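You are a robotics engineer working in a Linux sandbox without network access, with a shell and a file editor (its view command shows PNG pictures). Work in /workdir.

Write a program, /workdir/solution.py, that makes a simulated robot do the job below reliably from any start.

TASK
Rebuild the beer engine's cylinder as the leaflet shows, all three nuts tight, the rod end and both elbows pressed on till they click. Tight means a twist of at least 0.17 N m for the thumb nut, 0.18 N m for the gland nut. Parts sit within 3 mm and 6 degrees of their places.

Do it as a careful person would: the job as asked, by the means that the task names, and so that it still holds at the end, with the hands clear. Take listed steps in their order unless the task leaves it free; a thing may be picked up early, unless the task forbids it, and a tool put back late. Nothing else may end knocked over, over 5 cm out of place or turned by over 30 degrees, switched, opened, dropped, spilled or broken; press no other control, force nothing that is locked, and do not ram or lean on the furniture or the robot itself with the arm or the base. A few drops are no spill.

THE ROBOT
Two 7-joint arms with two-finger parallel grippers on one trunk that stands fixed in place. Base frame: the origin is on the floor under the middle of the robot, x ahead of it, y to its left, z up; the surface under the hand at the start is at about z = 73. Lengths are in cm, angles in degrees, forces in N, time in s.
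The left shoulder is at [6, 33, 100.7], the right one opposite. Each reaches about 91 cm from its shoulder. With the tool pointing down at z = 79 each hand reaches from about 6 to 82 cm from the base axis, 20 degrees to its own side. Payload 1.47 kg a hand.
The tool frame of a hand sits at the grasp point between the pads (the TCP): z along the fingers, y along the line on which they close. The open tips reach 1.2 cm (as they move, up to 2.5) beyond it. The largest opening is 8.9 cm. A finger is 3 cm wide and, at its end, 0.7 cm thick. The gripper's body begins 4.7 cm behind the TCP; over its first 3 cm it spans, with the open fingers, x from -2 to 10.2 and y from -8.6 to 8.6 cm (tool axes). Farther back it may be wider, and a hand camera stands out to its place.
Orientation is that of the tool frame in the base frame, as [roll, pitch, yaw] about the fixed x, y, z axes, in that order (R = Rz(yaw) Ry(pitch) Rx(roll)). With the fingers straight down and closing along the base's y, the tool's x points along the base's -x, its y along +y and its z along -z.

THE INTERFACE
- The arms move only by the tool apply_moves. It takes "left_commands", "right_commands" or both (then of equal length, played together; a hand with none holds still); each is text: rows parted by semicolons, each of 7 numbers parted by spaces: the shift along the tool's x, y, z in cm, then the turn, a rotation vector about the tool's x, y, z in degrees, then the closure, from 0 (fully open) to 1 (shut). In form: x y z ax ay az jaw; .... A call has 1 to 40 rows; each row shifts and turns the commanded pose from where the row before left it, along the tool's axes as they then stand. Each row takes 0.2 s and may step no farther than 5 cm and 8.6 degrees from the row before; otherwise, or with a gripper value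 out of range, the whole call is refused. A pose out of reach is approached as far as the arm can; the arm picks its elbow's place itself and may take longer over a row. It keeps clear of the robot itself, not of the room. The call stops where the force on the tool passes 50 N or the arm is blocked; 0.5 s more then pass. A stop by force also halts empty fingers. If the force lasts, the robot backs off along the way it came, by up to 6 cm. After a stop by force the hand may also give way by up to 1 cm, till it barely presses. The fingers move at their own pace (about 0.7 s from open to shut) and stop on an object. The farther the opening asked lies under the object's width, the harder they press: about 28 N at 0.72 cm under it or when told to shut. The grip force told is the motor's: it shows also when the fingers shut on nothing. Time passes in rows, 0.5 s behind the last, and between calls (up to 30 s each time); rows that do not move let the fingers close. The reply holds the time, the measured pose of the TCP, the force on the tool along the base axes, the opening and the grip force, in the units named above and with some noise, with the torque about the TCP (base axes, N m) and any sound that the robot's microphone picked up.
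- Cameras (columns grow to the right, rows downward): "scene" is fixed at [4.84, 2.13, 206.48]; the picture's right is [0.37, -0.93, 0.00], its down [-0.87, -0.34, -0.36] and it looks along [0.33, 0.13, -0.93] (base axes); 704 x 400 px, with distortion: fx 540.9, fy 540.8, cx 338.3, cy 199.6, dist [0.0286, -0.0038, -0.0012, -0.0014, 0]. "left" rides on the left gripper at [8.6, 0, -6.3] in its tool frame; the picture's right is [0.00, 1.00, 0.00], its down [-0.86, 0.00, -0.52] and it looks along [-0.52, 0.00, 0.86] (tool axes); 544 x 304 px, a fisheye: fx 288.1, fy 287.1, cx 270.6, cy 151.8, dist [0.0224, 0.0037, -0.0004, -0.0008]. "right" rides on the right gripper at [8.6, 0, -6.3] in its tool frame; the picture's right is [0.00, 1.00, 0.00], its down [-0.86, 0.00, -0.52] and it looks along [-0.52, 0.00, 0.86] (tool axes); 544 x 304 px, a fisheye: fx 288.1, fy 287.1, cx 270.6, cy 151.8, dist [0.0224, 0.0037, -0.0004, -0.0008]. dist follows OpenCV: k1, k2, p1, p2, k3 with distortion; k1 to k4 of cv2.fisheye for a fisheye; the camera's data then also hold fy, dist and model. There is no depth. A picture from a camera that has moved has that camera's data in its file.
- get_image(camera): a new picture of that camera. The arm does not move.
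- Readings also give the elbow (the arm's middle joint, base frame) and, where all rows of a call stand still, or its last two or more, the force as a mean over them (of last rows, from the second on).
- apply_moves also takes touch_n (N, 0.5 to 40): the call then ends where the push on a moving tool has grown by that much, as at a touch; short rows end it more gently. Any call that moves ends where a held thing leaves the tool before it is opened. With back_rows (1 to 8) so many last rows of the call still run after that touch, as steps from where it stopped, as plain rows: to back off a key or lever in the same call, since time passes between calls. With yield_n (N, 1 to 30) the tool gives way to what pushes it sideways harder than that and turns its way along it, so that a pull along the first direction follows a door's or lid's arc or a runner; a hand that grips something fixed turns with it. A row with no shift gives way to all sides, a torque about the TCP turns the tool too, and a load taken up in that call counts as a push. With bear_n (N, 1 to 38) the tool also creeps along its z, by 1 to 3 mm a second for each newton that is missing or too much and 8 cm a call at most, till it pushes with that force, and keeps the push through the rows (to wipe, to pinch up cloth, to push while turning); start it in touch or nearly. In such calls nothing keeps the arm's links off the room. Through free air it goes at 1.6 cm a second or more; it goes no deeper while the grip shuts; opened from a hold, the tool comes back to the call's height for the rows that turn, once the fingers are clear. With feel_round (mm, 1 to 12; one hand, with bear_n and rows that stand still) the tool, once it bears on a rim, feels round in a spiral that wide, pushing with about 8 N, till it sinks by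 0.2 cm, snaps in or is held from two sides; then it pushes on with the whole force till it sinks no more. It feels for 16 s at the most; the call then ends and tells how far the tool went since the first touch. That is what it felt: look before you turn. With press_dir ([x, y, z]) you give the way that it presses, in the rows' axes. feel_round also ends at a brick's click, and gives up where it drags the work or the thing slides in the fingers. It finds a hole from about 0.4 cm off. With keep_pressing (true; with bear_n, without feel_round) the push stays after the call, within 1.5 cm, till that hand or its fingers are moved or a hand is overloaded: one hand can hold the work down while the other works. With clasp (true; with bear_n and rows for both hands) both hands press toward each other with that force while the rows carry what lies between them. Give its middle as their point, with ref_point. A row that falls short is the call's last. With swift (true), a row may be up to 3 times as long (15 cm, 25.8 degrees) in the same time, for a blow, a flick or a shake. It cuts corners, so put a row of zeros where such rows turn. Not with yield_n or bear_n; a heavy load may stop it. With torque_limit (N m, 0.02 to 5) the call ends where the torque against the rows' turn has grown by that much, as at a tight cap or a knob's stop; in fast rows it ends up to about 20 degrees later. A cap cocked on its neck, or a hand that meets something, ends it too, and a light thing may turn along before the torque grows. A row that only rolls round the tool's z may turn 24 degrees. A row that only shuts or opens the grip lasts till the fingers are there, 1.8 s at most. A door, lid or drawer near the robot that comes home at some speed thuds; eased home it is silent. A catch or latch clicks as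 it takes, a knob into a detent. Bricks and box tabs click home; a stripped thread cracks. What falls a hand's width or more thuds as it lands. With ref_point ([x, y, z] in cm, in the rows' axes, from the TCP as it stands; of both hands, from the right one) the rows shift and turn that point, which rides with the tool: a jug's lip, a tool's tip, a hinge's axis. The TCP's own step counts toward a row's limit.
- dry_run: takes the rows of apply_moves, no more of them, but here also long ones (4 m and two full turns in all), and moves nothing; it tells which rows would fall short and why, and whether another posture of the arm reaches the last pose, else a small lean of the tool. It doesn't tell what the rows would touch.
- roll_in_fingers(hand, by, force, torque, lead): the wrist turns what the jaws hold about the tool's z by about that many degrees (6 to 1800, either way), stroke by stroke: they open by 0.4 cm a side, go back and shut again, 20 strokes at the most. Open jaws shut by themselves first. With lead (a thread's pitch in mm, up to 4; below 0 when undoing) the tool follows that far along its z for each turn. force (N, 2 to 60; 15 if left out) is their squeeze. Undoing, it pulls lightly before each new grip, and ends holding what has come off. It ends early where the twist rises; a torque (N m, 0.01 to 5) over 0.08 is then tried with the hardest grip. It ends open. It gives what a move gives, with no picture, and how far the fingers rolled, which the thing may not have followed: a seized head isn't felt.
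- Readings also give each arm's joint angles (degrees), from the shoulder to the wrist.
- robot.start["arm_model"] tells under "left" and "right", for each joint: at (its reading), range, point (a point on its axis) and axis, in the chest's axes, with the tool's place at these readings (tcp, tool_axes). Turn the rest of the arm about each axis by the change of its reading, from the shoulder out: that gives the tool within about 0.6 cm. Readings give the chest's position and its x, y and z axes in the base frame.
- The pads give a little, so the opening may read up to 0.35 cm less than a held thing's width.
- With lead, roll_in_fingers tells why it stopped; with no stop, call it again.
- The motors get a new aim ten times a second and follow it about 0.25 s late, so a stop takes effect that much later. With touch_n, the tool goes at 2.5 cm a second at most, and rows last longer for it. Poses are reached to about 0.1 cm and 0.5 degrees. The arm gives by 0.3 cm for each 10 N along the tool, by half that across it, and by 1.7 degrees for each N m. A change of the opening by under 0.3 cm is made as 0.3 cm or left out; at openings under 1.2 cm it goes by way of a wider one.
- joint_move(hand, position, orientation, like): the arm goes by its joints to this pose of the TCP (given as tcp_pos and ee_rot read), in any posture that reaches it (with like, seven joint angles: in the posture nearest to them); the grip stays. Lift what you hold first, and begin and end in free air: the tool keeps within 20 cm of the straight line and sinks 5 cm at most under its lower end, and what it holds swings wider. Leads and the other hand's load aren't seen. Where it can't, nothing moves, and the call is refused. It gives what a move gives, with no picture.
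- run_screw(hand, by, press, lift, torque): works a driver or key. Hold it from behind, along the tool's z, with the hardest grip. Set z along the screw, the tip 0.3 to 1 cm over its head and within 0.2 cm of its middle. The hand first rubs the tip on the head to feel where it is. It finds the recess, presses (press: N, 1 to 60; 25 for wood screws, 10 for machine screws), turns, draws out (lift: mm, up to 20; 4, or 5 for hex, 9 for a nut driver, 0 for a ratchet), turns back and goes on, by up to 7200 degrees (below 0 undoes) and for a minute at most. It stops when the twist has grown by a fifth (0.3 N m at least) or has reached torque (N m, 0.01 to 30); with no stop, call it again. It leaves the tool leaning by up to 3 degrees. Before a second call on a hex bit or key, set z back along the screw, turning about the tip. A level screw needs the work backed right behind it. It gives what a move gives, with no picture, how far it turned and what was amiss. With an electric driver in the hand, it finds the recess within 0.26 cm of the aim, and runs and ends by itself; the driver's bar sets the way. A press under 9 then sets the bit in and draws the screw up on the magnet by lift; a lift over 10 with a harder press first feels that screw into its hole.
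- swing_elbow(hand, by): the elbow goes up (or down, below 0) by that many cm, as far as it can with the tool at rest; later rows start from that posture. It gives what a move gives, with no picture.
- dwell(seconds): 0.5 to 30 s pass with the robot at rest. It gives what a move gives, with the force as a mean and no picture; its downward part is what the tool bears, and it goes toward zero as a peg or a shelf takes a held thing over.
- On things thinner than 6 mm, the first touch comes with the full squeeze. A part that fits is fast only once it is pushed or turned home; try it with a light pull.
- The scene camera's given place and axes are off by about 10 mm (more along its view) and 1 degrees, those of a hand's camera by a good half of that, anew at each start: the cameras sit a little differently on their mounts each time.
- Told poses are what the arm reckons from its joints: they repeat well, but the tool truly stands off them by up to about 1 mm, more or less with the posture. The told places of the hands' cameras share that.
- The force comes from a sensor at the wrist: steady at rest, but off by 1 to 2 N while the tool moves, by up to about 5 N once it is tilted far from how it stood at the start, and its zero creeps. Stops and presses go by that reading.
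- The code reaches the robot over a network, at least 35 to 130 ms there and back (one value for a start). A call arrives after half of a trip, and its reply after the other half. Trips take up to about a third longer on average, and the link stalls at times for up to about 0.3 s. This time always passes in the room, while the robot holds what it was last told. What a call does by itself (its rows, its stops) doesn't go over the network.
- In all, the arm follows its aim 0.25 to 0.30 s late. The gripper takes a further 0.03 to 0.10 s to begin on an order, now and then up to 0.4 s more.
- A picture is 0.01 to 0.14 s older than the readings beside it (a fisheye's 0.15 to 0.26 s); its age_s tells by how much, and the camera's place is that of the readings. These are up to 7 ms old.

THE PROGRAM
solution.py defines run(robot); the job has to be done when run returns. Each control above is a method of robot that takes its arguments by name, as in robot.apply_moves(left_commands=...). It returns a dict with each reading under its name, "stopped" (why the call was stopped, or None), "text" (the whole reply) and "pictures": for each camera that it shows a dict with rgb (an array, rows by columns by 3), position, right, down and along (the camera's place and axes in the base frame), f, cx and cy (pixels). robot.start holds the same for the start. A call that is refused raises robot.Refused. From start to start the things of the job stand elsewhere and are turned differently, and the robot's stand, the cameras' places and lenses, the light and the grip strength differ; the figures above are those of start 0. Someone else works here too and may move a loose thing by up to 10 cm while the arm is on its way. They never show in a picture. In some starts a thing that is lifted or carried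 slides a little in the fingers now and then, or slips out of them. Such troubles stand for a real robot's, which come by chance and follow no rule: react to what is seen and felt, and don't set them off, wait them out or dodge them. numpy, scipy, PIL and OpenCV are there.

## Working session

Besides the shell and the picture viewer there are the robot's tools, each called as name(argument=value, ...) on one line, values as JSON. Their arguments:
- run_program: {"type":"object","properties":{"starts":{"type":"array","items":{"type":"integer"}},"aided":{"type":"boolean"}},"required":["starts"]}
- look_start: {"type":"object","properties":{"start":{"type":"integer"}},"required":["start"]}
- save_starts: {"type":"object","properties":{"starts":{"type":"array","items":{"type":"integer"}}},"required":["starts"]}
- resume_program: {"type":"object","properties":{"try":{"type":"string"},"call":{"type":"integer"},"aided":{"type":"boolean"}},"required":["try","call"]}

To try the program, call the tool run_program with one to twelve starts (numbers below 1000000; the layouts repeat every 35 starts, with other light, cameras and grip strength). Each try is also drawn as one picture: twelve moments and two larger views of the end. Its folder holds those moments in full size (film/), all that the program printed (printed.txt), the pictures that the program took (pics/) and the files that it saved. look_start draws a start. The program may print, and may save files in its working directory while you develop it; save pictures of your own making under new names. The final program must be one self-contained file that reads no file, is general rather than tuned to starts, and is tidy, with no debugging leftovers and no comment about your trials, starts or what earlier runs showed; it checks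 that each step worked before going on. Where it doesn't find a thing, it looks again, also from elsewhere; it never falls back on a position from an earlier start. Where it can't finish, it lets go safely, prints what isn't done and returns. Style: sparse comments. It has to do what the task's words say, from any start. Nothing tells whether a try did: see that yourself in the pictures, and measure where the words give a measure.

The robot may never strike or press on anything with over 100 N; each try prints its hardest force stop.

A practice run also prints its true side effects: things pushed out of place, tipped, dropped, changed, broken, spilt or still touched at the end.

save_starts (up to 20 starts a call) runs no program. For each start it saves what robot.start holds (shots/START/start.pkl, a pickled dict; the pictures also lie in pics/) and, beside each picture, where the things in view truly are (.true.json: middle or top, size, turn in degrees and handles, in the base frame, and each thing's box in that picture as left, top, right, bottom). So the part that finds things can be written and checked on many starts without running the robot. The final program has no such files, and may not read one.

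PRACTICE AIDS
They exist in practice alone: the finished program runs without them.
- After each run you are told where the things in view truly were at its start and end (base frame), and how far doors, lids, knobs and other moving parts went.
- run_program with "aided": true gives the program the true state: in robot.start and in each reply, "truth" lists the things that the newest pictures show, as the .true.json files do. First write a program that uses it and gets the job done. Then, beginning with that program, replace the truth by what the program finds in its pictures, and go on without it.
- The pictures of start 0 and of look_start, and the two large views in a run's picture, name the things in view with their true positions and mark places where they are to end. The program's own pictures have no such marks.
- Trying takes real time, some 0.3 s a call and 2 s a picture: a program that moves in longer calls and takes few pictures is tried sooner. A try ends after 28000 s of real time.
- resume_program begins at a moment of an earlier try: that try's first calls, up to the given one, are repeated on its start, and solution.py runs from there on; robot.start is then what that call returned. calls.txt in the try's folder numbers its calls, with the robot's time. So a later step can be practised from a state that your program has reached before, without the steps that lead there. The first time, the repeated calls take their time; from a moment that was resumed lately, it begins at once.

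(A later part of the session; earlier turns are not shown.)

```bash
cd /workdir && cat src/d_arm.py src/e_hand.py
```

```text
# ---------------------------------------------------------------- arms

def lean_and_yaw(T):
    """A tool's orientation as a lean away from straight down (rotation vector) after a yaw."""
    lean = swing(-UP, T[:3, 2])
    return turn_of(lean), heading(lean.T @ T[:3, 1]) - 90


def tool_pose(p, yaw, lean=(0, 0, 0)):
    return frame(p, turn(lean) @ turn((0, 0, yaw)) @ DOWN)


def glide(A, B, laps=0, step=4.0, degrees=8.0):
    """Poses from A (left out) to B; laps adds whole turns of yaw to the short way round."""
    (lean_a, yaw_a), (lean_b, yaw_b) = lean_and_yaw(A), lean_and_yaw(B)
    sweep = wrap(yaw_b - yaw_a) + 360 * laps
    arc = math.hypot(sweep, norm(lean_b - lean_a)) + 0.3 * min(abs(sweep), norm(lean_b - lean_a))
    n = max(1, math.ceil(norm(B[:3, 3] - A[:3, 3]) / step), math.ceil(arc / degrees))
    return [tool_pose(A[:3, 3] + t * (B[:3, 3] - A[:3, 3]), yaw_a + t * sweep, lean_a + t * (lean_b - lean_a))
            for t in np.arange(1, n + 1) / n]


class Chain:
    """Kinematics of one arm, for many postures at once."""

    def __init__(self, model, chest):
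        self.zero = np.array(model["at"], float)
        self.range = np.array(model["range"], float)
        self.points = carry(chest, model["point"])
        self.axes = unit(np.array(model["axis"], float) @ chest[:3, :3].T)
        u, _, v = np.linalg.svd(np.array(model["tool_axes"], float).T)
        self.tool = chest @ frame(model["tcp"], u @ v)
        self.cross = np.array([np.cross(np.eye(3), a) for a in self.axes])
        self.shoulder = self.points[0]

    def forward(self, q):
        a = np.radians(q - self.zero)[..., None, None]
        turns = np.eye(3) + np.sin(a) * self.cross + (1 - np.cos(a)) * (self.cross @ self.cross)
        R, t = np.tile(np.eye(3), (len(q), 1, 1)), np.zeros((len(q), 3))
        points, axes = [], []
        for i in range(7):
            points.append(R @ self.points[i] + t)
            axes.append(R @ self.axes[i])
            R = R @ turns[:, i]
            t = points[-1] - R @ self.points[i]
        T = np.tile(np.eye(4), (len(q), 1, 1))
        T[:, :3, :3], T[:, :3, 3] = R @ self.tool[:3, :3], R @ self.tool[:3, 3] + t
        return T, np.stack(points, 1), np.stack(axes, 1)

    def solve(self, goals, rounds=30):
        """Elbow-up postures for the goals, and how far they fall short. The last joint is not limited."""
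        goals = np.array(goals).reshape(-1, 4, 4)
        wrist = goals[:, :3, 3] - 24.7 * goals[:, :3, 2] - self.shoulder
        q = np.tile([0.0, 10.0, 0.0, 100.0, 0.0, 70.0, 0.0], (len(goals), 1))
        sense = self.axes[0][2]
        straight = self.forward(q[:1])[0][0, :3, 3] - self.shoulder
        q[:, 0] = sense * wrap(np.degrees(np.arctan2(wrist[:, 1], wrist[:, 0])) - heading(straight))
        moving = [0, 1, 3, 4, 5]
        for _ in range(rounds):
            T, points, axes = self.forward(q)
            z = T[:, :3, 2]
            miss = np.c_[(goals[:, :3, 3] - T[:, :3, 3]) / 25, goals[:, :3, 2] - z]
            J = np.concatenate([np.cross(axes, T[:, None, :3, 3] - points) / 25, np.cross(axes, z[:, None])], 2)
            J = J[:, moving]
            d = np.degrees(np.linalg.solve(J @ J.transpose(0, 2, 1) + 2e-3 * np.eye(5), J @ miss[..., None]))[..., 0]
            q[:, moving] += d / np.maximum(1, abs(d).max(1, keepdims=True) / 20)
            q = np.clip(q, np.maximum(self.range[:, 0], [-170, -110, 0, 22, -120, -80, 0]), self.range[:, 1])
            if abs(d).max() < 0.05:
                break
        T, _, axes = self.forward(q)
        x, want = T[:, :3, 0], goals[:, :3, 0]
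        q[:, 6] = np.degrees(np.arctan2((np.cross(x, want) * axes[:, 6]).sum(1), (x * want).sum(1)))
        short = np.linalg.norm(goals[:, :3, 3] - T[:, :3, 3], axis=1)
        return q, short + 25 * np.linalg.norm(goals[:, :3, 2] - T[:, :3, 2], axis=1)

    def ease(self, q, short):
        """At least 1 where postures are well inside what the arm can do, below 0 where they are not."""
        room = np.minimum(q - self.range[:, 0], self.range[:, 1] - q)
        return np.min([1 - short / 0.15 + 9 * (short < 0.05), (q[:, 3] - 30) / 14, (q[:, 5] - 6) / 14,
                       (room[:, 6] - 8) / 20, (room[:, [0, 1, 3, 5]].min(1) - 10) / 15,
                       (115 - abs(q[:, 4])) / 20], axis=0)


class Hand:
    """One arm with its gripper and camera."""

    def __init__(self, cell, name, model, chest):
        self.cell, self.name = cell, name
        self.side = 1 if name == "left" else -1
        self.chain = Chain(model, chest)
        self.asked = WIDEST
        self.mount, self.glare = np.zeros(6), 0.0
        self.base = None
        self.held, self.way, self.grip, self.clasp = None, None, None, 0.0
        self.idle_force, self.idle_moment = np.zeros(3), np.zeros(3)
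        self.missed = []
        self.aim = self.pose

    def reading(self, what):
        return np.array(self.cell.reply[f"{self.name}_{what}"], float)

    @property
    def pose(self):
        return frame(self.reading("tcp_pos"),
                     Rotation.from_euler("xyz", self.reading("ee_rot"), degrees=True).as_matrix())

    @property
    def opening(self):
        return float(self.reading("opening"))

    @property
    def force(self):
        return self.reading("mean force" if f"{self.name}_mean force" in self.cell.reply else "wrist_force")

    @property
    def push(self):
        return self.force - self.idle_force

    def moment(self, point):
        """The torque of the push about a point."""
        return self.reading("moment") - self.idle_moment + np.cross((self.pose[:3, 3] - point) / 100, self.push)

    @property
    def other(self):
        return next(h for h in self.cell.hands if h is not self)

    def shoot(self):
        picture = self.cell.call("get_image", camera=self.name)["pictures"][self.name]
        return Shot(picture, self.mount, self.pose, self.opening)

    # ---- moving

    def row(self, D=np.eye(4), opening=None):
        opening = self.asked if opening is None else opening
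        return [*D[:3, 3], *turn_of(D[:3, :3]), float(np.clip(1 - opening / WIDEST, 0, 1))]

    def play(self, rows, bound=False, **how):
        """Plays rows and keeps an estimate of the commanded pose; a tool that is bound or pushed stands off it."""
        for i in range(0, len(rows), 40):
            text = "; ".join(" ".join(f"{v:.4f}" for v in row) for row in rows[i:i + 40])
            reply = self.cell.call("apply_moves", **{f"{self.name}_commands": text}, **how)
            for row in rows[i:i + 40]:
                self.aim = self.aim @ frame(row[:3], turn(row[3:6]))
            ended = reply["stopped"] or "out of reach" in reply["text"]
            miss, push = inv(self.aim) @ self.pose, self.push @ self.aim[:3, :3]
            miss[:3, 3] -= GIVE * (push - np.clip(push, -2, 2)) * (not ended)
            if bound and not ended:
                miss[:3, 3] = 0
            share = 1 if ended or "bear_n" in how or norm(miss[:3, 3]) > 0.25 else 0.35
            self.aim = self.aim @ frame(share * miss[:3, 3], turn(share * turn_of(miss[:3, :3])))
            if ended:
                break
        return reply

    def rows(self, poses, start, opening=None):
        """Rows through the poses. The robot rounds shifts to 0.01 cm, so the rest is carried along."""
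        rows = []
        for T in poses:
            D = inv(start) @ T
            D[:3, 3] = D[:3, 3].round(2)
            rows.append(self.row(D, opening))
            start = start @ D
        return rows

    def follow(self, poses, still=0, **how):
        return self.play(self.rows(poses, self.aim) + [self.row()] * still, **how)

    def go(self, goal, step=2.0, still=1, **how):
        reply = self.follow(glide(self.aim, goal, step=step), still, **how)
        if self.came_free(reply):
            reply = self.follow(glide(self.aim, goal, step=step), still, **how)
        return reply

    def came_free(self, reply):
        """Whether a move ended only because the empty fingers left something that they had touched."""
        return self.held is None and "left the tool" in (reply["stopped"] or "")

    def slide(self, by, step=0.5, still=0, **how):
        """Shifts the commanded pose along a straight line given in the base frame."""
        return self.go(frame(by) @ self.aim, step, still, **how)

    def jaws(self, opening):
        self.asked = float(np.clip(opening, 0, WIDEST))
        return self.play([self.row()])

    def off(self, goal):
        D = inv(self.pose) @ goal
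        return norm(D[:3, 3]), norm(turn_of(D[:3, :3]))

    def settle(self, goal, within=0.06):
        for _ in range(3):
            self.go(goal)
            shifted, turned = self.off(goal)
            if shifted < within and turned < 0.6:
                break

    def tare(self):
        self.play([self.row()] * 3)
        self.idle_force, self.idle_moment = self.force, self.reading("moment")

    def relax(self):
        """Takes back the strain of a push."""
        for _ in range(8):
            if norm(self.push) < 3:
                break
            by = self.push * (0.012, 0.012, 0.022)
            if by[2] > 0:
                by[2] = np.clip(0.8 * (self.pose[2, 3] - self.aim[2, 3]), by[2], 3 * by[2])
            self.slide(by, 1.0, still=2, bound=True)

    def back_off(self, by=HOVER):
        """Draws the empty fingers back; where they catch, they open wider."""
        goal = self.aim @ shift(z=-by)
        for _ in range(3):
            if not self.go(goal, 0.5, still=2, touch_n=6)["stopped"]:
                break
            self.relax()
            self.jaws(self.asked + 0.6)

    def holds(self):
        return self.opening > self.clasp - 0.3 and self.reading("grasp_force") > 1

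    def check_hold(self):
        if self.held and not self.holds():
            raise Trouble(f"the {self.held.name} has left the fingers")

    # ---- planning

    def clearance(self, poses, opening, balls, postures=None, load=None, fingers=True):
        """For each pose, how far hand, arm and load (balls in the tool's axes) keep from the balls and the floor."""
        poses = np.array(poses).reshape(-1, 4, 4)
        corners = hand_corners(opening)
        room = ((poses[:, 2, :3] @ corners[:, :3].T + poses[:, 2, 3:]) - corners[:, 3]).min(1) - self.cell.floor
        for i, T in enumerate(poses):
            P = carry(inv(T), balls[:, :3])
            near = (np.hypot(P[:, 0], P[:, 1]) < 14 + balls[:, 3]) & (abs(P[:, 2] + 13) < 19 + balls[:, 3])
            if near.any():
                d = body_depth(P[near], opening)
                if fingers:
                    d = np.minimum(d, finger_depth(P[near], opening))
                room[i] = min(room[i], (d - balls[near, 3]).min())
            if load is not None:
                near = ((P > load[:, :3].min(0) - 3) & (P < load[:, :3].max(0) + 3)).all(1)
                if near.any():
                    d = cdist(P[near], load[:, :3]) - balls[near, 3:] - load[:, 3]
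                    room[i] = min(room[i], d.min() - 0.15)
        tall = balls[(balls[:, 2] > BENCH + 8) & ((np.arange(len(balls)) % 2 == 0) | (balls[:, 3] > 1))]
        if postures is not None:
            _, points, axes = self.chain.forward(postures)
            for a, b, radius in self.links(poses, points, axes):
                room = np.min([room, np.minimum(a[:, 2], b[:, 2]) - radius - BENCH, self.cell.from_wall(a) - radius], axis=0)
                if len(tall):
                    d = rod_depth(tall[None, :, :3], a[:, None], b[:, None], radius) - tall[:, 3]
                    room = np.minimum(room, d.min(1))
        return np.minimum(room, 3.0)

    @staticmethod
    def links(poses, points, axes):
        wrist, elbow = points[:, 5], points[:, 3]
        return [(carry_all(poses, (0, 0, -24.7)), wrist, 4.8),
                (wrist - 3 * axes[:, 5], wrist + 3 * axes[:, 5], 5.5),
                (wrist, wrist + 0.3 * (elbow - wrist), 7.0),
                (wrist + 0.3 * (elbow - wrist), elbow, 8.5)]

    def column(self):
        """Balls round this arm's shoulder and what carries it."""
        return np.array([(*(self.chain.shoulder + z * UP), 11.0) for z in (4, -3, -10, -17, -24)])

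    def bulk(self):
        """Balls round this hand and arm, for the other hand to keep clear of."""
        T, points, axes = self.chain.forward(self.reading("joint angles")[None])
        balls = [(*carry(T[0], p), 7.5) for p in ((0, 0, -3), (5, 0, -8), (0, 0, -12), (0, 0, -20))]
        for a, b, radius in self.links(T, points, axes) + [(points[:, 0], points[:, 3], 9.0)]:
            balls += [(*(a[0] + t * (b[0] - a[0])), radius) for t in (0, 0.33, 0.67, 1)]
        return np.vstack([balls, self.column()])

    def obstacles(self, skip=()):
        return np.vstack([self.cell.balls(list(skip) + [self.held]), self.other.bulk()])

    def load(self):
        if self.held is None:
            return None
        balls = self.held.balls(self.grip)
        return balls[::1 + len(balls) // 250]

    def passable(self, path, balls, margin):
        poses = [self.aim] + path
        q, short = self.chain.solve(poses)
        roll = np.unwrap(q[:, 6], period=360)
        now = self.reading("joint angles")[6]
        roll += 360 * round((now - roll[0]) / 360)
        roll += (now - roll[0]) * np.linspace(1, 0, len(roll))
        if (abs(roll) > max(168, abs(now) + 1)).any() or (short[1:] > max(0.25, short[0])).any():
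            return False
        if (abs(np.diff(q[:, 4])) > 45).any():
            return False
        dense = [T for A, B in zip(poses, poses[1:]) for T in glide(A, B, step=2.1)]
        tips = np.array([T[2, 3] + T[2, 2] * tip_reach(self.opening) - 1.6 * abs(T[2, 0]) for T in dense])
        load = self.load()
        if load is not None:
            tips = np.minimum(tips, [carry(T, load[:, :3])[:, 2].min() for T in dense])
        if (tips - self.cell.floor < min(margin, tips[0] - self.cell.floor, tips[-1] - self.cell.floor) - 0.1).any():
            return False
        if self.clearance(poses[1:], self.opening, balls[:0], q[1:]).min() < margin:
            return False
        for part in (slice(2, None, 4), slice(None)):
            if len(dense[part]) and self.clearance(dense[part], self.opening, balls, load=load).min() < margin:
                return False
        tall = balls[balls[:, 2] > BENCH + 8]
        return self.clearance(poses[1:], self.opening, tall, q[1:]).min() >= margin

    def routes(self, goal):
        """Chains of way points to the goal, the plainest first."""
        start = self.aim
        low = min(start[2, 3], goal[2, 3])
        headroom = self.cell.headroom() if self.held is None and apart(start, goal) > 8 else 0

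        def raised(T, z, pull=0.0):
            p = T[:3, 3].copy()
            p[2] = max(p[2], z)
            p[:2] += pull * unit(self.chain.shoulder[:2] - p[:2])
            return frame(p, T[:3, :3])

        if self.held and goal[2, 3] > start[2, 3] + 6:
            for lift, gap, aside in product((0, 3), (8, 11, 15), (0, 50, -50)):
                beside = frame(goal[:3, 3] + gap * turn((0, 0, aside)) @ unit((start - goal)[:3, 3] * (1, 1, 0)), goal[:3, :3])
                if gap < apart(start, goal):
                    yield [above(start, lift), above(beside, start[2, 3] + lift - goal[2, 3]), beside]
        if low > headroom:
            yield []
        levels = np.r_[low + 1.5, low + 3, BENCH + np.array([9, 14, 20, 26, 32, 38, 44, 50])]
        heights = np.sort(levels[levels > max(low, headroom)])
        for z in heights:
            yield [raised(start, z), raised(goal, z)]
        for pull in (8, 16, -8):
            for z in heights[:-1]:
                yield [raised(start, z), raised(goal, z, pull), raised(goal, z)]
                yield [raised(start, z), raised(start, z, pull), raised(goal, z, pull), raised(goal, z)]
                yield [raised(start, z - 6), raised(start, z, pull), raised(goal, z, pull), raised(goal, z - 6)]
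        chance = np.random.default_rng(0)
        for _ in range(150):
            ways = []
            for T in (start, goal):
                z = T[2, 3] + chance.uniform(0, 14)
                lean, yaw = lean_and_yaw(T)
                p = raised(T, z + chance.uniform(0, 14), chance.uniform(-6, 18))[:3, 3]
                p[:2] += chance.normal(0, 6, 2)
                ways.append([raised(T, z), tool_pose(p, yaw + chance.normal(0, 20), lean * chance.uniform(0, 1.1))])
            yield ways[0] + ways[1][::-1]

    def plan(self, goal, skip=(), margin=1.6):
        balls = self.obstacles(skip)
        ends = [self.pose, goal]
        tight = self.clearance(ends, self.opening, balls, self.chain.solve(ends)[0], self.load())
        margin = min(margin, tight.min() - 0.08)
        for ways in self.routes(goal):
            stops = [self.aim] + ways + [goal]
            widest = int(np.argmax([apart(A, B) for A, B in zip(stops, stops[1:])]))
            for laps in (0, 1, -1):
                path = [T for i, (A, B) in enumerate(zip(stops, stops[1:]))
                        if not np.allclose(A, B) or i == widest for T in glide(A, B, laps * (i == widest))]
                if self.passable(path, balls, margin):
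                    return path
        return None

    def travel(self, goal, skip=()):
        """Goes to the goal along a way that keeps clear of everything known."""
        for _ in range(3):
            path = self.plan(goal, skip)
            if path is None:
                break
            reply = self.follow(path, still=2)
            shifted, turned = self.off(goal)
            self.check_hold()
            if reply["stopped"] and not self.came_free(reply):
                raise Trouble(f"the {self.name} hand was stopped on its way: {reply['stopped']}")
            self.idle_force = self.reading("wrist_force")
            if shifted < 0.6 and turned < 2:
                return self.straighten(goal)
        self.missed.append(goal)
        raise Trouble(f"the {self.name} hand finds no way to {goal[:3, 3].round()}")

    def straighten(self, goal):
        """Brings the elbow back up where the posture has drifted, if the empty hand has room to sway."""
        now = self.reading("joint angles")
        if self.held or abs(now[2]) < 20:
            return
        like = self.chain.solve([self.pose])[0][0]
        postures = np.linspace(now, like, 9)
        poses = self.chain.forward(postures)[0]
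        room = min(self.clearance(poses, self.opening, self.obstacles(), postures).min(), poses[:, 2, 3].min() - 3.2 - self.cell.floor)
        if room > 1 and abs(like[6]) < 168 and abs(like[6] - now[6]) < 120:
            with suppress(self.cell.robot.Refused):
                self.cell.call("joint_move", hand=self.name, position=self.reading("tcp_pos").tolist(),
                               orientation=self.reading("ee_rot").tolist(), like=like.tolist())
                self.aim = self.pose
                self.go(goal, still=2)

    def park(self):
        p = np.r_[self.chain.shoulder[:2] + (24, 10 * self.side), BENCH + 37]
        if norm(self.pose[:3, 3] - p) > 3:
            self.travel(tool_pose(p, 110 * self.side))
        if self.held is None and self.opening < 1:
            self.jaws(3)

    def viewpoints(self, target, ranges, yaws, pitches, aim=0.0):
        """Poses that show the target, aim degrees from the picture's middle toward the fingers; with their room."""
        ray = turn((0, -31.1 - aim, 0)) @ UP
        keys = [(d, yaw, pitch) for d in ranges for yaw in yaws for pitch in pitches]
        poses = []
        for d, yaw, pitch in keys:
            R = (tool_pose((0, 0, 0), yaw) @ spin(y=pitch))[:3, :3]
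            poses.append(frame(target - R @ (CAMERA + d * ray), R))
        q, short = self.chain.solve(poses)
        ease = self.chain.ease(q, short)
        good = np.flatnonzero(ease > 0.3)
        if not len(good):
            return []
        room = self.clearance([poses[i] for i in good], self.opening, self.obstacles(), q[good], self.load())
        return [(keys[i], poses[i], min(ease[i], 1)) for i, r in zip(good, room) if r > 1.8
                and poses[i][2, 3] - 3.2 > self.cell.floor + 1]
```

```bash
cd /workdir && cat src/f_find.py src/g_cell.py
```

```text
# ---------------------------------------------------------------- finding things

def tones(shot):
    """Red over green, blue over green and brightness, as logarithms and relative to the bench."""
    if not hasattr(shot, "tones"):
        L = np.log(shot.smooth + 12)
        u, v, g = L[..., 0] - L[..., 1], L[..., 2] - L[..., 1], L[..., 1]
        bench = (u < 0.04) & (u > -0.3) & (v < -0.17) & (v > -0.55) & (g > 3.8)
        if bench.sum() < 500:
            bench = np.ones_like(bench)
        for _ in range(2):
            middle = [np.median(a[bench]) for a in (u, v, g)]
            bench = (abs(u - middle[0]) < 0.08) & (abs(v - middle[1]) < 0.12) & (g > 3.8) | (bench & (bench.sum() < 500))
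        shot.tones = np.dstack([u - middle[0], v - middle[1], g - middle[2]]).astype(np.float32)
    return shot.tones


def glassy(shot):
    """The picture with its faint bluish tinges brought out."""
    u, v, g = np.moveaxis(tones(shot), -1, 0)
    image = np.dstack([500 * v, 300 * (v - u), 220 * g])
    return np.maximum(image + 100 - cv2.GaussianBlur(image, (0, 0), 8), 0)


def ramp(x, low, high):
    return np.clip((x - low) / (high - low), 0, 1)


def foreign(t):
    """Near 1 where the tones are not the bench's, lit or shaded."""
    u, v, g = np.moveaxis(t, -1, 0)
    shade = ramp(-g, 0.1, 1.0)
    return np.max([ramp(u - 0.1 * shade, 0.05, 0.13), ramp(v - 0.1 * shade, 0.09, 0.2), ramp(-v, 0.2, 0.35)], axis=0)


def tint(t, colour):
    """Near 1 where the tones are those of the colour."""
    u, v, g = np.moveaxis(t, -1, 0)
    plain = ramp(u + v, 0.08, 0.2) * ramp(-abs(u - 0.1), -0.2, -0.12) * ramp(-v, -0.45, -0.33)
    return {
        "purple": lambda: ramp(u, 0.08, 0.25) * ramp(v, 0.22, 0.42),
        "blue": lambda: ramp(v - u, 0.2, 0.6) * ramp(-u, -0.08, 0.03),
        "red": lambda: ramp(u, 0.2, 0.55) * ramp(v + 0.18 * u, -0.08, 0.04) * ramp(-v, -0.35, -0.2),
        "orange": lambda: ramp(u, 0.12, 0.3) * ramp(-v - 0.1 * u, -0.02, 0.08) * ramp(u + v, -0.1, 0.05),
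        "yellow": lambda: ramp(-v, 0.1, 0.35) * ramp(-v - u, -0.05, 0.1),
        "brass": lambda: np.maximum(tint(t, "yellow"), 0.8 * tint(t, "white")),
        "white": lambda: plain * ramp(g, -0.45, -0.05),
        "black": lambda: plain * ramp(-g, 0, 0.4),
        "steel": lambda: plain,
        "glass": lambda: ramp(v - u, 0, 0.1) * ramp(-v, -0.35, -0.2) * ramp(-g, -0.15, 0.05),
        "bench": lambda: ramp(-u, -0.1, -0.05) * ramp(-abs(v), -0.2, -0.1) * ramp(g, -1.6, -1.2),
    }[colour]()


LOOKS = {
    "top end": ("white", 1.3), "piston": ("white", 2.2), "inlet elbow": ("blue", 0.9), "outlet elbow": ("red", 0.9),
    "rod seal": ("purple", 0.8), "piston flap": ("orange", 0.7), "barrel seal": ("black", 0.5),
    "thumb nut": ("black", 1.3), "gland nut": ("brass", 1.8), "inlet valve": ("yellow", 1.7),
    "rod end": ("steel", 0.9), "barrel": ("glass", 4),
}


class Plan:
    """A level grid of places, in the axes of the given frame."""

    def __init__(self, origin, xs, ys, cell):
        self.origin, self.cell = origin, cell
        X, Y = np.meshgrid(np.arange(*xs, cell), np.arange(*ys, cell), indexing="ij")
        self.P = carry(origin, np.stack([X, Y, 0 * X], -1))

    def view(self, shot, image, height):
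        uv = shot.pixel(self.P + height * UP)
        return sample(image, uv), shot.sees(uv).astype(np.float32)

    def blend(self, shots, colour, height, farthest=70):
        """How much of the colour the shots agree on at that height, and where they see anything."""
        total, weights = 0, 0
        for s in shots:
            values, seen = self.view(s, colour(tones(s)) if callable(colour) else tint(tones(s), colour), height)
            far = np.linalg.norm(self.P - s.place()[:3, 3], axis=-1)
            weight = seen * (far < farthest) * (30 / np.maximum(far, 25)) ** 3
            total, weights = total + values * weight, weights + weight
        return (total / (weights + 1e-6)).astype(np.float32), (weights > 0).astype(np.float32)

    def drape(self, things):
        """Lifts the places onto the level faces of the things."""
        self.P[..., 2] = BENCH
        for thing in things:
            P = carry(inv(thing.pose), self.P)
            for box in (s for s in thing.solids if isinstance(s, Box)):
                over = ((P[..., :2] > box.low[:2]) & (P[..., :2] < box.high[:2])).all(-1)
                self.P[over, 2] = np.maximum(self.P[over, 2], thing.pose[2, 3] + box.high[2])

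    def patch(self, reach):
        ticks = np.arange(-int(reach / self.cell), int(reach / self.cell) + 1) * self.cell
        return np.meshgrid(ticks, ticks, indexing="ij")


def mean_under(values, seen, mask):
    mask = (mask / mask.sum()).astype(np.float32)
    cover = cv2.filter2D(seen, -1, mask, borderType=cv2.BORDER_CONSTANT)
    return cv2.filter2D(values * seen, -1, mask, borderType=cv2.BORDER_CONSTANT) / np.maximum(cover, 1e-3), cover


def peaks(score, count, spacing):
    score, found = score.copy(), []
    for _ in range(count):
        i, j = np.unravel_index(score.argmax(), score.shape)
        found.append((float(score[i, j]), i, j))
        score[max(i - spacing, 0):i + spacing + 1, max(j - spacing, 0):j + spacing + 1] = -9
    return found


def level_fit(shots, solids, pose, spread=(2, 2, 0.05, 5), reaches=(5, 4, 3, 2, 2, 1.5), **how):
    """Fits place and yaw of a body that keeps its tilt."""
    def posed(x):
        return nudged(pose, np.r_[x[:3], 0, 0, x[3]])

    sights = [Sight(s, solids, lambda x, back=inv(s.place()): back @ posed(x), **how) for s in shots]
    fit = Fit(sights, np.zeros(4), spread, reaches)
    fit.pose = posed(fit.x)
    return fit


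def spot_bottom_end(shots):
    """Rough pose of the bottom end: its plate and the wooden block before it stand out from the bench."""
    plan = Plan(shift(z=BENCH), (10, 110), (-90, 90), 0.6)
    views = [plan.view(s, foreign(tones(s)), 1.5) for s in shots]
    seen = sum(w for _, w in views)
    values = sum(v * w for v, w in views) / np.maximum(seen, 1)
    seen = np.minimum(seen, 1)
    X, Y = plan.patch(28)
    guesses = []
    for yaw in range(-90, 91, 6):
        x, y, _ = np.moveaxis(carry(spin(z=-yaw), np.stack([X, Y, 0 * X], -1)), -1, 0)
        plate = np.maximum(abs(x + 1.2) - 7.5, abs(y) - 7.9)
        block = np.maximum(abs(x + 20) - 2.25, abs(y) - 8)
        terms = [(1, plate < -0.6), (-1, (plate > 1.2) & (plate < 3.5)), (0.6, block < -0.4), (-0.6, (block > 1) & (block < 3))]
        score = 0
        for weight, mask in terms:
            mean, cover = mean_under(values, seen, mask)
            score = score + weight * (0.5 + (mean - 0.5) * ramp(cover, 0.1, 0.6))
        top, i, j = peaks(score, 1, 1)[0]
        guesses.append((top, frame(plan.P[i, j]) @ spin(z=yaw)))
    guesses.sort(key=lambda g: -g[0])
    fits = [level_fit([s], BOTTOM_END, pose, (2, 2, 0.5, 5), (9, 8, 7, 6, 5, 4, 3, 2, 2, 1.5))
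            for _, pose in guesses[:3] for s in shots]
    return max(fits, key=lambda f: f.share * min(f.count, 300))


def spot_leaflet(shots, base):
    """The leaflet is the wide white sheet that stands behind the bottom end."""
    plan = Plan(base, (0, 55), (-60, 50), 0.6)
    values, seen = plan.blend(shots, "white", 0.3, 90)
    X, Y = plan.patch(30)
    guesses = []
    for yaw in range(-30, 31, 3):
        x, y, _ = np.moveaxis(carry(spin(z=-yaw), np.stack([X, Y, 0 * X], -1)), -1, 0)
        sheet = (x > 0.3) & (x < 3) & (abs(y) < 21)
        before = (x > -3) & (x < -0.6) & (abs(y) < 21)
        beside = (abs(x) < 2.5) & (abs(y) > 23.5) & (abs(y) < 28)
        white, cover = mean_under(values, seen, sheet)
        score = white * cover - mean_under(values, seen, before)[0] - 0.5 * mean_under(values, seen, beside)[0]
        top, i, j = peaks(score, 1, 1)[0]
        guesses.append((top, frame(plan.P[i, j], base[:3, :3]) @ spin(z=yaw) @ spin(y=LEAFLET_LEAN)))
    return level_fit(shots, LEAFLET, max(guesses, key=lambda g: g[0])[1], (2, 2, 0.05, 3), (14, 10, 8, 6, 4, 3, 2))


TUMBLES = {"inlet valve": (65, 110.5, 180), "barrel": (90,), "piston": (94.7,), "thumb nut": (90, 180),
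           "rod seal": (90,), "gland nut": (90, 180), "rod end": (0,)}


def rests(thing, step=15, tumbled=False):
    """The ways in which a part lies on the bench as a rule, or after a fall."""
    if tumbled:
        turns = [spin(y=tilt) @ spin(z=180) for tilt in TUMBLES.get(thing.name, ())]
    elif thing.name.endswith("elbow"):
        turns = [spin(y=90) @ spin(z=side * 102) for side in (1, -1)]
    elif thing.name == "rod end":
        turns = [spin(y=97) @ spin(z=180)]
    else:
        turns = [np.eye(4)]
    poses = []
    for T in turns:
        balls, middle = thing.balls(T), carry(T, thing.core.mean(0) if tumbled else thing.middle)
        T = shift(-middle[0], -middle[1], -(balls[:, 2] - balls[:, 3]).min()) @ T
        poses += [spin(z=yaw) @ T for yaw in range(0, 360, 360 if thing.round and abs(T[2, 2]) > 0.9 else step)]
    return poses


def free_fit(shots, thing, pose, spread=(0.3, 0.1, 3, 10), reaches=(4, 3, 2, 2, 1.5), screens=()):
    """Fits a part's pose; spread is that of its place, height, tilt and heading."""
    middle = carry(pose, thing.middle)

    def posed(x):
        return frame(middle + x[:3], turn(x[3:])) @ frame(-middle) @ pose

    sights = [thing.sight(s, lambda x, back=inv(s.place()): back @ posed(x), screens) for s in shots]
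    place, height, tilt, head = spread
    upright = thing.round and abs(pose[2, 2]) > 0.9
    fit = Fit(sights, np.zeros(6), (place, place, height, tilt, tilt, 0 if upright else head), reaches)
    fit.pose = posed(fit.x)
    return fit


def best_views(shots, P, count):
    """The nearest shots that show the points."""
    shots = [s for s in shots if s.sees(s.pixel(P)).mean() > 0.85]
    return sorted(shots, key=lambda s: norm(s.place()[:3, 3] - P.mean(0)))[:count]


def colour_match(shots, thing, pose):
    P = carry(pose, thing.core)
    shares = []
    for s in shots:
        uv = s.pixel(P)
        uv = uv[s.sees(uv)]
        if len(uv):
            shares.append(tint(sample(tones(s), uv[:, None]), LOOKS[thing.name][0]).mean())
    return float(np.mean(shares)) if shares else 0.0


def judged_fit(shots, thing, pose, spread, **how):
    fit = free_fit(shots, thing, pose, spread, **how)
    fit.merit = fit.share * math.sqrt(0.1 + colour_match(shots, thing, fit.pose))
    return fit


def resting_fit(shots, thing, pose, **how):
    """Fits a loose part; a pose in which it rests on the bench is preferred to one that is nearly so."""
    pose, centre = thing.variants(pose)[0], carry(pose, thing.middle)
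    fits = [judged_fit(shots, thing, pose, (0.4, 0.1, 4, 6), **how)]
    balls = thing.balls(fits[0].pose)
    sunk = max(BENCH - (balls[:, 2] - balls[:, 3]).min(), 0)
    fits[0].pose, worths = above(fits[0].pose, sunk), [fits[0].merit - 0.07 - 2 * max(sunk - 0.1, 0)]
    for rest in rests(thing, 360) + rests(thing, 360, True):
        up, rise = pose[:3, :3] @ rest[2, :3], BENCH + carry(rest, thing.middle)[2] - centre[2]
        if between(up, UP) < 14 and rise > -0.35:
            level = frame(centre + rise * UP, swing(up, UP)) @ frame(-centre) @ pose
            fits.append(judged_fit(shots, thing, level, (0.4, 0.03, 0.2 if abs(pose[2, 2]) > 0.9 else 1, 5), **how))
            worths.append(fits[-1].merit)
    return fits[np.argmax(worths)]


def tumbled_fit(shots, thing, pose):
    """Tries a small part in every attitude near its place, for one that leans on something or has fallen over."""
    chance = np.random.default_rng(1)
    maps = [np.maximum(tint(tones(s), LOOKS[thing.name][0]), 0.6 * s.blind).astype(np.float32) for s in shots]
    middle = thing.core.mean(0)
    skin = thing.skin[::1 + len(thing.skin) // 70, :3] - middle
    R = Rotation.random(1500, random_state=1).as_matrix()
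    p = carry(pose, middle) + chance.normal(0, 0.15, (1500, 3))
    for spread in (14, 9, 5, 0):
        P = p[:, None] + 0.94 * skin @ R.transpose(0, 2, 1)
        score = np.mean([sample(m, s.pixel(P)).mean(1) for s, m in zip(shots, maps)], 0)
        order = np.argsort(0.2 * np.maximum(BENCH - P[..., 2].min(1), 0) - score)
        keep = []
        for k in order[:400]:
            axes = [2] if thing.round else [0, 2]
            if len(keep) < 30 and all(abs(R[k][:, axes] - R[n][:, axes]).max() > 0.3 for n in keep):
                keep.append(k)
        best = [frame(p[k], R[k]) @ frame(-middle) for k in keep[:6]]
        wobble = chance.normal(0, 1, (len(keep), 30, 6)) * spread * (np.arange(30) > 0)[:, None]
        R = Rotation.from_rotvec(wobble[..., :3].reshape(-1, 3), degrees=True).as_matrix() @ np.repeat(R[keep], 30, 0)
        p = np.repeat(p[keep], 30, 0) + 0.015 * wobble[..., 3:].reshape(-1, 3)
    return max((judged_fit(shots, thing, T, (0.3, 0.3, 12, 12)) for T in best), key=lambda f: f.merit)


def glass_map(shots, plan):
    """High where the barrel stands: it tinges what lies behind it blue, and its upper rim most of all."""
    def ridges(t):
        blue = np.ascontiguousarray(t[..., 1])
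        return ramp(cv2.morphologyEx(blue, cv2.MORPH_TOPHAT, np.ones((11, 11), np.uint8)), 0.015, 0.08)

    r = np.hypot(*plan.patch(4.5))
    terms = [(2, ridges, 11.3, (r > 2.1) & (r < 2.65), (r > 2.9) & (r < 3.6))]
    terms += [(1, lambda t: tint(t, "glass"), height, r < 2.4, (r > 3.3) & (r < 4.4)) for height in (1.5, 6)]
    score = 0
    for weight, response, height, inside, around in terms:
        values, seen = plan.blend(shots, response, height)
        mean, cover = mean_under(values, seen, inside)
        score = score + weight * (mean - mean_under(values, seen, around)[0]) * (cover > 0.6)
    return score / 3


def overlap(thing, pose, others):
    """How much of the part would lie inside the others."""
    P = carry(pose, thing.core)
    inside = np.zeros(len(P), bool)
    for other in others:
        if other.pose is not None and norm(other.centre - P.mean(0)) < 22:
            inside |= depth_in(other.solids, carry(inv(other.pose), P)) < 0.25
    return inside.mean()


def likeness(shots, plan, thing, poses, tumbled):
    """For each of the rests, how well the part's colour fills its outline at each place of the plan."""
    colour, height = LOOKS[thing.name]
    if colour == "glass" and not tumbled:
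        return [glass_map(shots, plan)]
    colour, blends, scores = "steel" if tumbled and thing.name == "piston" else colour, {}, []
    X, Y = plan.patch(max(4.5, np.hypot(*thing.balls(poses[0])[:, :2].T).max() + 1.5))
    for T in poses:
        if tumbled:
            height = round(carry(T, thing.core)[:, 2].mean() + 0.2, 1)
        if height not in blends:
            blends[height] = plan.blend(shots, colour, height)
        levels = np.arange(0.3, 2 * height, 0.5) if tumbled else [height - 0.15]
        depth = np.min([depth_in(thing.solids, carry(inv(T), np.stack([X, Y, 0 * X + z], -1))) for z in levels], 0)
        inside, cover = mean_under(*blends[height], depth < 0)
        around, _ = mean_under(*blends[height], (depth > 0.35) & (depth < 1.0))
        scores.append((inside - around) * (cover > 0.6))
    return scores


def sighting(shots, plan, allowed, thing, others, tumbled=False):
    """The best fit of a part anywhere on the plan: first by its colour and outline, then by its edges."""
    small = thing.skin[:, 2].max() < 4
    poses = rests(thing, 15 if small or not tumbled else 5, tumbled)
    if not poses:
        return None
    scores, fits, spots = np.array(likeness(shots, plan, thing, poses, tumbled)) * allowed, [], []
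    spread = (0.4, 0.25, 7, 12) if small else (0.5, 0.03, 0.3, 6)
    for top, i, j in peaks(scores.max(0), 25, int(1.5 / plan.cell)):
        if top < 0.06 or len(spots) > 4 or (spots and top < 0.55 * spots[0]):
            break
        i0, j0 = max(i - 3, 0), max(j - 3, 0)
        near = scores[:, i0:i + 4, j0:j + 4]
        for rank, k in enumerate(np.argsort(-near.max((1, 2)))[:12 if tumbled else 4]):
            di, dj = np.unravel_index(near[k].argmax(), near[k].shape)
            pose = frame(plan.P[i0 + di, j0 + dj], plan.origin[:3, :3]) @ poses[k]
            views = best_views(shots, carry(pose, thing.core) * (1, 1, 0) + (plan.P[i, j, 2] + LOOKS[thing.name][1]) * UP, 5)
            if not views or overlap(thing, pose, others) > 0.45:
                break
            fit = judged_fit(views, thing, pose, spread, reaches=(5, 4, 3, 2, 2, 1.5))
            if overlap(thing, fit.pose, others) < 0.45:
                fits.append((fit, views))
                spots += [top] * (rank == 0)
        if fits and max(f.share for f, _ in fits) > 0.72:
            break
    if not fits:
        return None
    fit, views = max(fits, key=lambda f: f[0].merit)
    if (small or thing.name == "top end") and fit.share < 0.62:
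        other = tumbled_fit(views, thing, fit.pose)
        fit = other if other.merit > fit.merit + 0.04 else fit
    fit.pose = resting_fit(views, thing, fit.pose).pose
    return fit


def bench_top(shots, plan):
    """Which places of the plan lie on the bench."""
    values, seen = plan.blend(shots, "bench", 0, 90)
    green = cv2.morphologyEx((values > 0.6).astype(np.uint8), cv2.MORPH_OPEN, np.ones((15, 15), np.uint8))
    _, labels, stats, _ = cv2.connectedComponentsWithStats(green)
    hull = cv2.convexHull(cv2.findNonZero((labels == 1 + stats[1:, cv2.CC_STAT_AREA].argmax()).astype(np.uint8)))
    return cv2.fillConvexPoly(np.zeros_like(green), hull, 1)


# ---------------------------------------------------------------- the workplace

def calibrate(shots, pose):
    """Fits the mount of a hand's camera together with the bottom end's pose as that hand finds it."""
    def posed(x):
        return nudged(pose, np.r_[x[6:9], 0, 0, x[9]])

    mount = shots[0].mount
    x, told = np.r_[mount, 0, 0, 0, 0], np.zeros(10)
    spread = [0.6, 0.6, 1, 0.6, 0.6, 0.6, 2, 2, 0.04, 3]
    sights = [Sight(s, BOTTOM_END, lambda x, s=s: inv(s.place(x[:6])) @ posed(x)) for s in shots]
    for s in sights:
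        alone = level_fit([s.shot], BOTTOM_END, pose, (2, 2, 1, 3), (14, 12, 10, 8, 7, 6, 5, 4, 3, 2, 2, 1.5))
        s.outline(x)
        s.target = s.shot.pixel(carry(alone.pose, s.P))
        s.weight = np.full(len(s.P), float(alone.share > 0.45 and alone.count > 120))
    x = Fit(sights, x, spread, (6, 4), told, matched=True).x
    sights += [Sight(s, BLOCK, lambda x, s=s: inv(s.place(x[:6])) @ posed(x) @ shift(BLOCK_X)) for s in shots]
    x = Fit(sights, x, spread, (5, 4, 3, 2), told).x
    sights += [Sight(s, FINGER_EDGES, lambda x, s=s: inv(s.place(x[:6])) @ s.tool, clear=True, masked=False)
               for s in shots]
    fit = Fit(sights, x, spread, (5, 4, 3, 2, 2, 1.5, 1.5), told)
    mount[:] = fit.x[:6]
    for s in shots:
        s.mask_fingers()
    fit.pose = posed(fit.x)
    return fit


class Cell:
    def __init__(self, robot):
        self.robot, self.reply = robot, robot.start
        chest = frame(self.reply["chest position"], np.array(self.reply["chest axes"], float).T)
        self.hands = [Hand(self, name, robot.start["arm_model"][name], chest) for name in HANDS]
        self.workers, self.clicks = [], 0
        self.chance = np.random.default_rng(0)
        self.floor = BENCH + 24
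        self.plan = self.top = None
        self.base, self.block = Thing("bottom end", BOTTOM_END), Thing("block", BLOCK)
        self.leaflet, self.tower = Thing("leaflet", LEAFLET, gap=1.0), Thing("finished cylinder", TOWER)
        self.parts = [Thing(name) for name in LOOKS for _ in range(1 + (name in ("barrel seal", "thumb nut")))]
        self.things = [self.base, self.block, self.leaflet] + self.parts + [self.tower]

    def call(self, name, **arguments):
        reply = getattr(self.robot, name)(**arguments)
        if "left_tcp_pos" in reply:
            self.reply = reply
        heard = reply["text"].partition("heard:")[2].partition("\n")[0]
        self.clicks += "click" in heard or "snap" in heard
        return reply

    def balls(self, skip=()):
        if self.base.pose is None:
            return np.zeros((0, 4))
        furniture = np.c_[carry(self.base.pose, FURNITURE[:, :3]), FURNITURE[:, 3]]
        return np.vstack([t.balls() for t in self.things if t.pose is not None and t not in skip] + [furniture])

    def from_wall(self, P):
        return np.full(len(P), WALL) if self.base.pose is None else WALL - carry(inv(self.base.pose), P)[:, 0]

    def headroom(self):
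        """The height of the TCP that clears the tall parts while they are loose, wherever they stand."""
        return BENCH + max([p.skin[:, 2].max() + 4 for p in self.parts if p.loose and p.pose is not None] + [0])

    def overview(self):
        return Shot(self.call("get_image", camera="scene")["pictures"]["scene"], np.zeros(6))

    def find_bottom_end(self):
        pictures = self.robot.start["pictures"]
        shots = [Shot(pictures["scene"], np.zeros(6))] + [Shot(pictures[h.name], h.mount, h.pose) for h in self.hands]
        fit = spot_bottom_end(shots)
        if fit.share < 0.5:
            for hand in self.hands:
                hand.park()
            fit = spot_bottom_end([self.overview()] + [hand.shoot() for hand in self.hands])
        if fit.share < 0.4:
            raise Trouble("the bottom end is not to be seen")
        self.base.pose = frame((*fit.pose[:2, 3], BENCH), fit.pose[:3, :3])

    def look_down(self, hand, target, yaw, pitch=0):
        """A picture of the target from above the tallest things, taken as nearly as asked."""
        yaw = heading(target - hand.chain.shoulder) + hand.side * yaw
        yaws = yaw + np.arange(-45, 46, 15)
        views = hand.viewpoints(target, (30, 33, 36, 40, 44), yaws, np.arange(-10, 51, 10))
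        views = [v for v in views if v[1][2, 3] > BENCH + 28]
        views.sort(key=lambda v: v[0][0] / 3 + abs(v[0][1] - yaw) / 12 + abs(v[0][2] - pitch) / 10 - 2 * v[2])
        for _, pose, _ in views[:3]:
            if hand.plan(pose) is not None:
                with suppress(Trouble):
                    hand.travel(pose)
                return [hand.shoot()]
        return []

    def survey(self):
        self.find_bottom_end()
        self.workers = [h for h in self.hands if apart(frame(h.chain.shoulder), self.base.pose) < 80]
        shots = []
        for hand in self.workers:
            hand.other.park()
            mine = []
            for yaw, pitch in ((45, 0), (90, 20), (135, 0), (180, 20), (225, 10), (270, 20)):
                mine += self.look_down(hand, self.base.pose[:3, 3] + 4 * UP, yaw, pitch)
            for x, y, yaw in ((-14, -18, 180), (10, -18, 90), (10, 28, 90), (-14, 28, 180), (-12, 24, 45), (-12, -16, 45)):
                target = carry(self.base.pose, (x, y, 0))
                if self.nearest(target) is hand:
                    mine += self.look_down(hand, target, yaw, 15)
            if len(mine) < 3:
                raise Trouble(f"the {hand.name} hand cannot look at the bench")
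            hand.glare = ramp(np.mean([s.rgb[..., 1] > 250 for s in mine]), 0.12, 0.5)
            hand.base = self.base.pose = calibrate(mine, self.base.pose).pose
            shots += mine
        self.leaflet.pose = spot_leaflet(shots, self.base.pose).pose
        self.block.pose = level_fit(shots, BLOCK, self.base.pose @ shift(BLOCK_X), (0.5, 0.5, 0.02, 1)).pose
        self.plan = Plan(self.base.pose, (-36, 34), (-42, 58), 0.2)
        self.top = bench_top(shots, self.plan)
        self.identify(self.parts, shots)

    def nearest(self, target):
        return min(self.workers, key=lambda h: norm(h.chain.shoulder[:2] - target[:2]))

    def identify(self, parts, shots, near=None, fallen=False):
        """Finds the parts in the shots; those that do not show are left without a pose."""
        allowed = cv2.dilate(self.top, np.ones((11, 11), np.uint8))
        if near is not None:
            allowed = allowed * (np.linalg.norm(self.plan.P[..., :2] - near[:2], axis=-1) < 18)
        for part in parts:
            part.pose = None
        self.plan.drape([self.base, self.block] + [p for p in self.parts if not p.loose] if fallen else [])
        for part in parts:
            for s in shots:
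                s.mask_fingers()
                if part.name != "barrel":
                    s.mask_sheet(self.leaflet.pose, (-21.6, -0.3), (21.6, 30.5))
            others = [t for t in self.things if t is not part and t is not self.leaflet]
            fits = [sighting(shots, self.plan, allowed, part, others, tumbled) for tumbled in {False, fallen}]
            fit = max(filter(None, fits), key=lambda f: f.merit, default=None)
            part.lost = fit is None or fit.merit < part.faint * (1.1 if near is None else 1.4)
            if not part.lost:
                part.pose = fit.pose
        tall = [p for p in self.parts if p.pose is None and p.name in ("piston", "barrel")]
        self.floor = BENCH + (24 if tall else 5 if any(p.pose is None for p in self.parts) else 0)

    def seek(self, parts):
        """Looks for parts round where they were, then all over the bench."""
        if not parts:
            return
        wide = [carry(self.base.pose, (x, y, 0)) for y in (-20, 8, 36) for x in (-14, 12)]
        last = parts[0].centre if len(parts) == 1 and parts[0].pose is not None else None
        shots, aside = [], self.chance.uniform(-30, 30)
        for near, targets, yaws in ((last, [last], (60, 150, 240)), (None, wide, (110, 220))):
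            if not parts or targets[0] is None:
                continue
            self.floor = max(self.floor, BENCH + 24 * any(p.name in ("piston", "barrel") for p in parts))
            for target in targets:
                hand = self.nearest(target)
                hand.other.park()
                for yaw in yaws:
                    shots += self.look_down(hand, np.r_[target[:2], BENCH], yaw + aside, 15)
            if shots:
                self.identify(parts, shots, near, fallen=True)
                parts = [p for p in parts if p.lost]
        if parts:
            raise Trouble("not found: " + ", ".join(p.name for p in parts))
```

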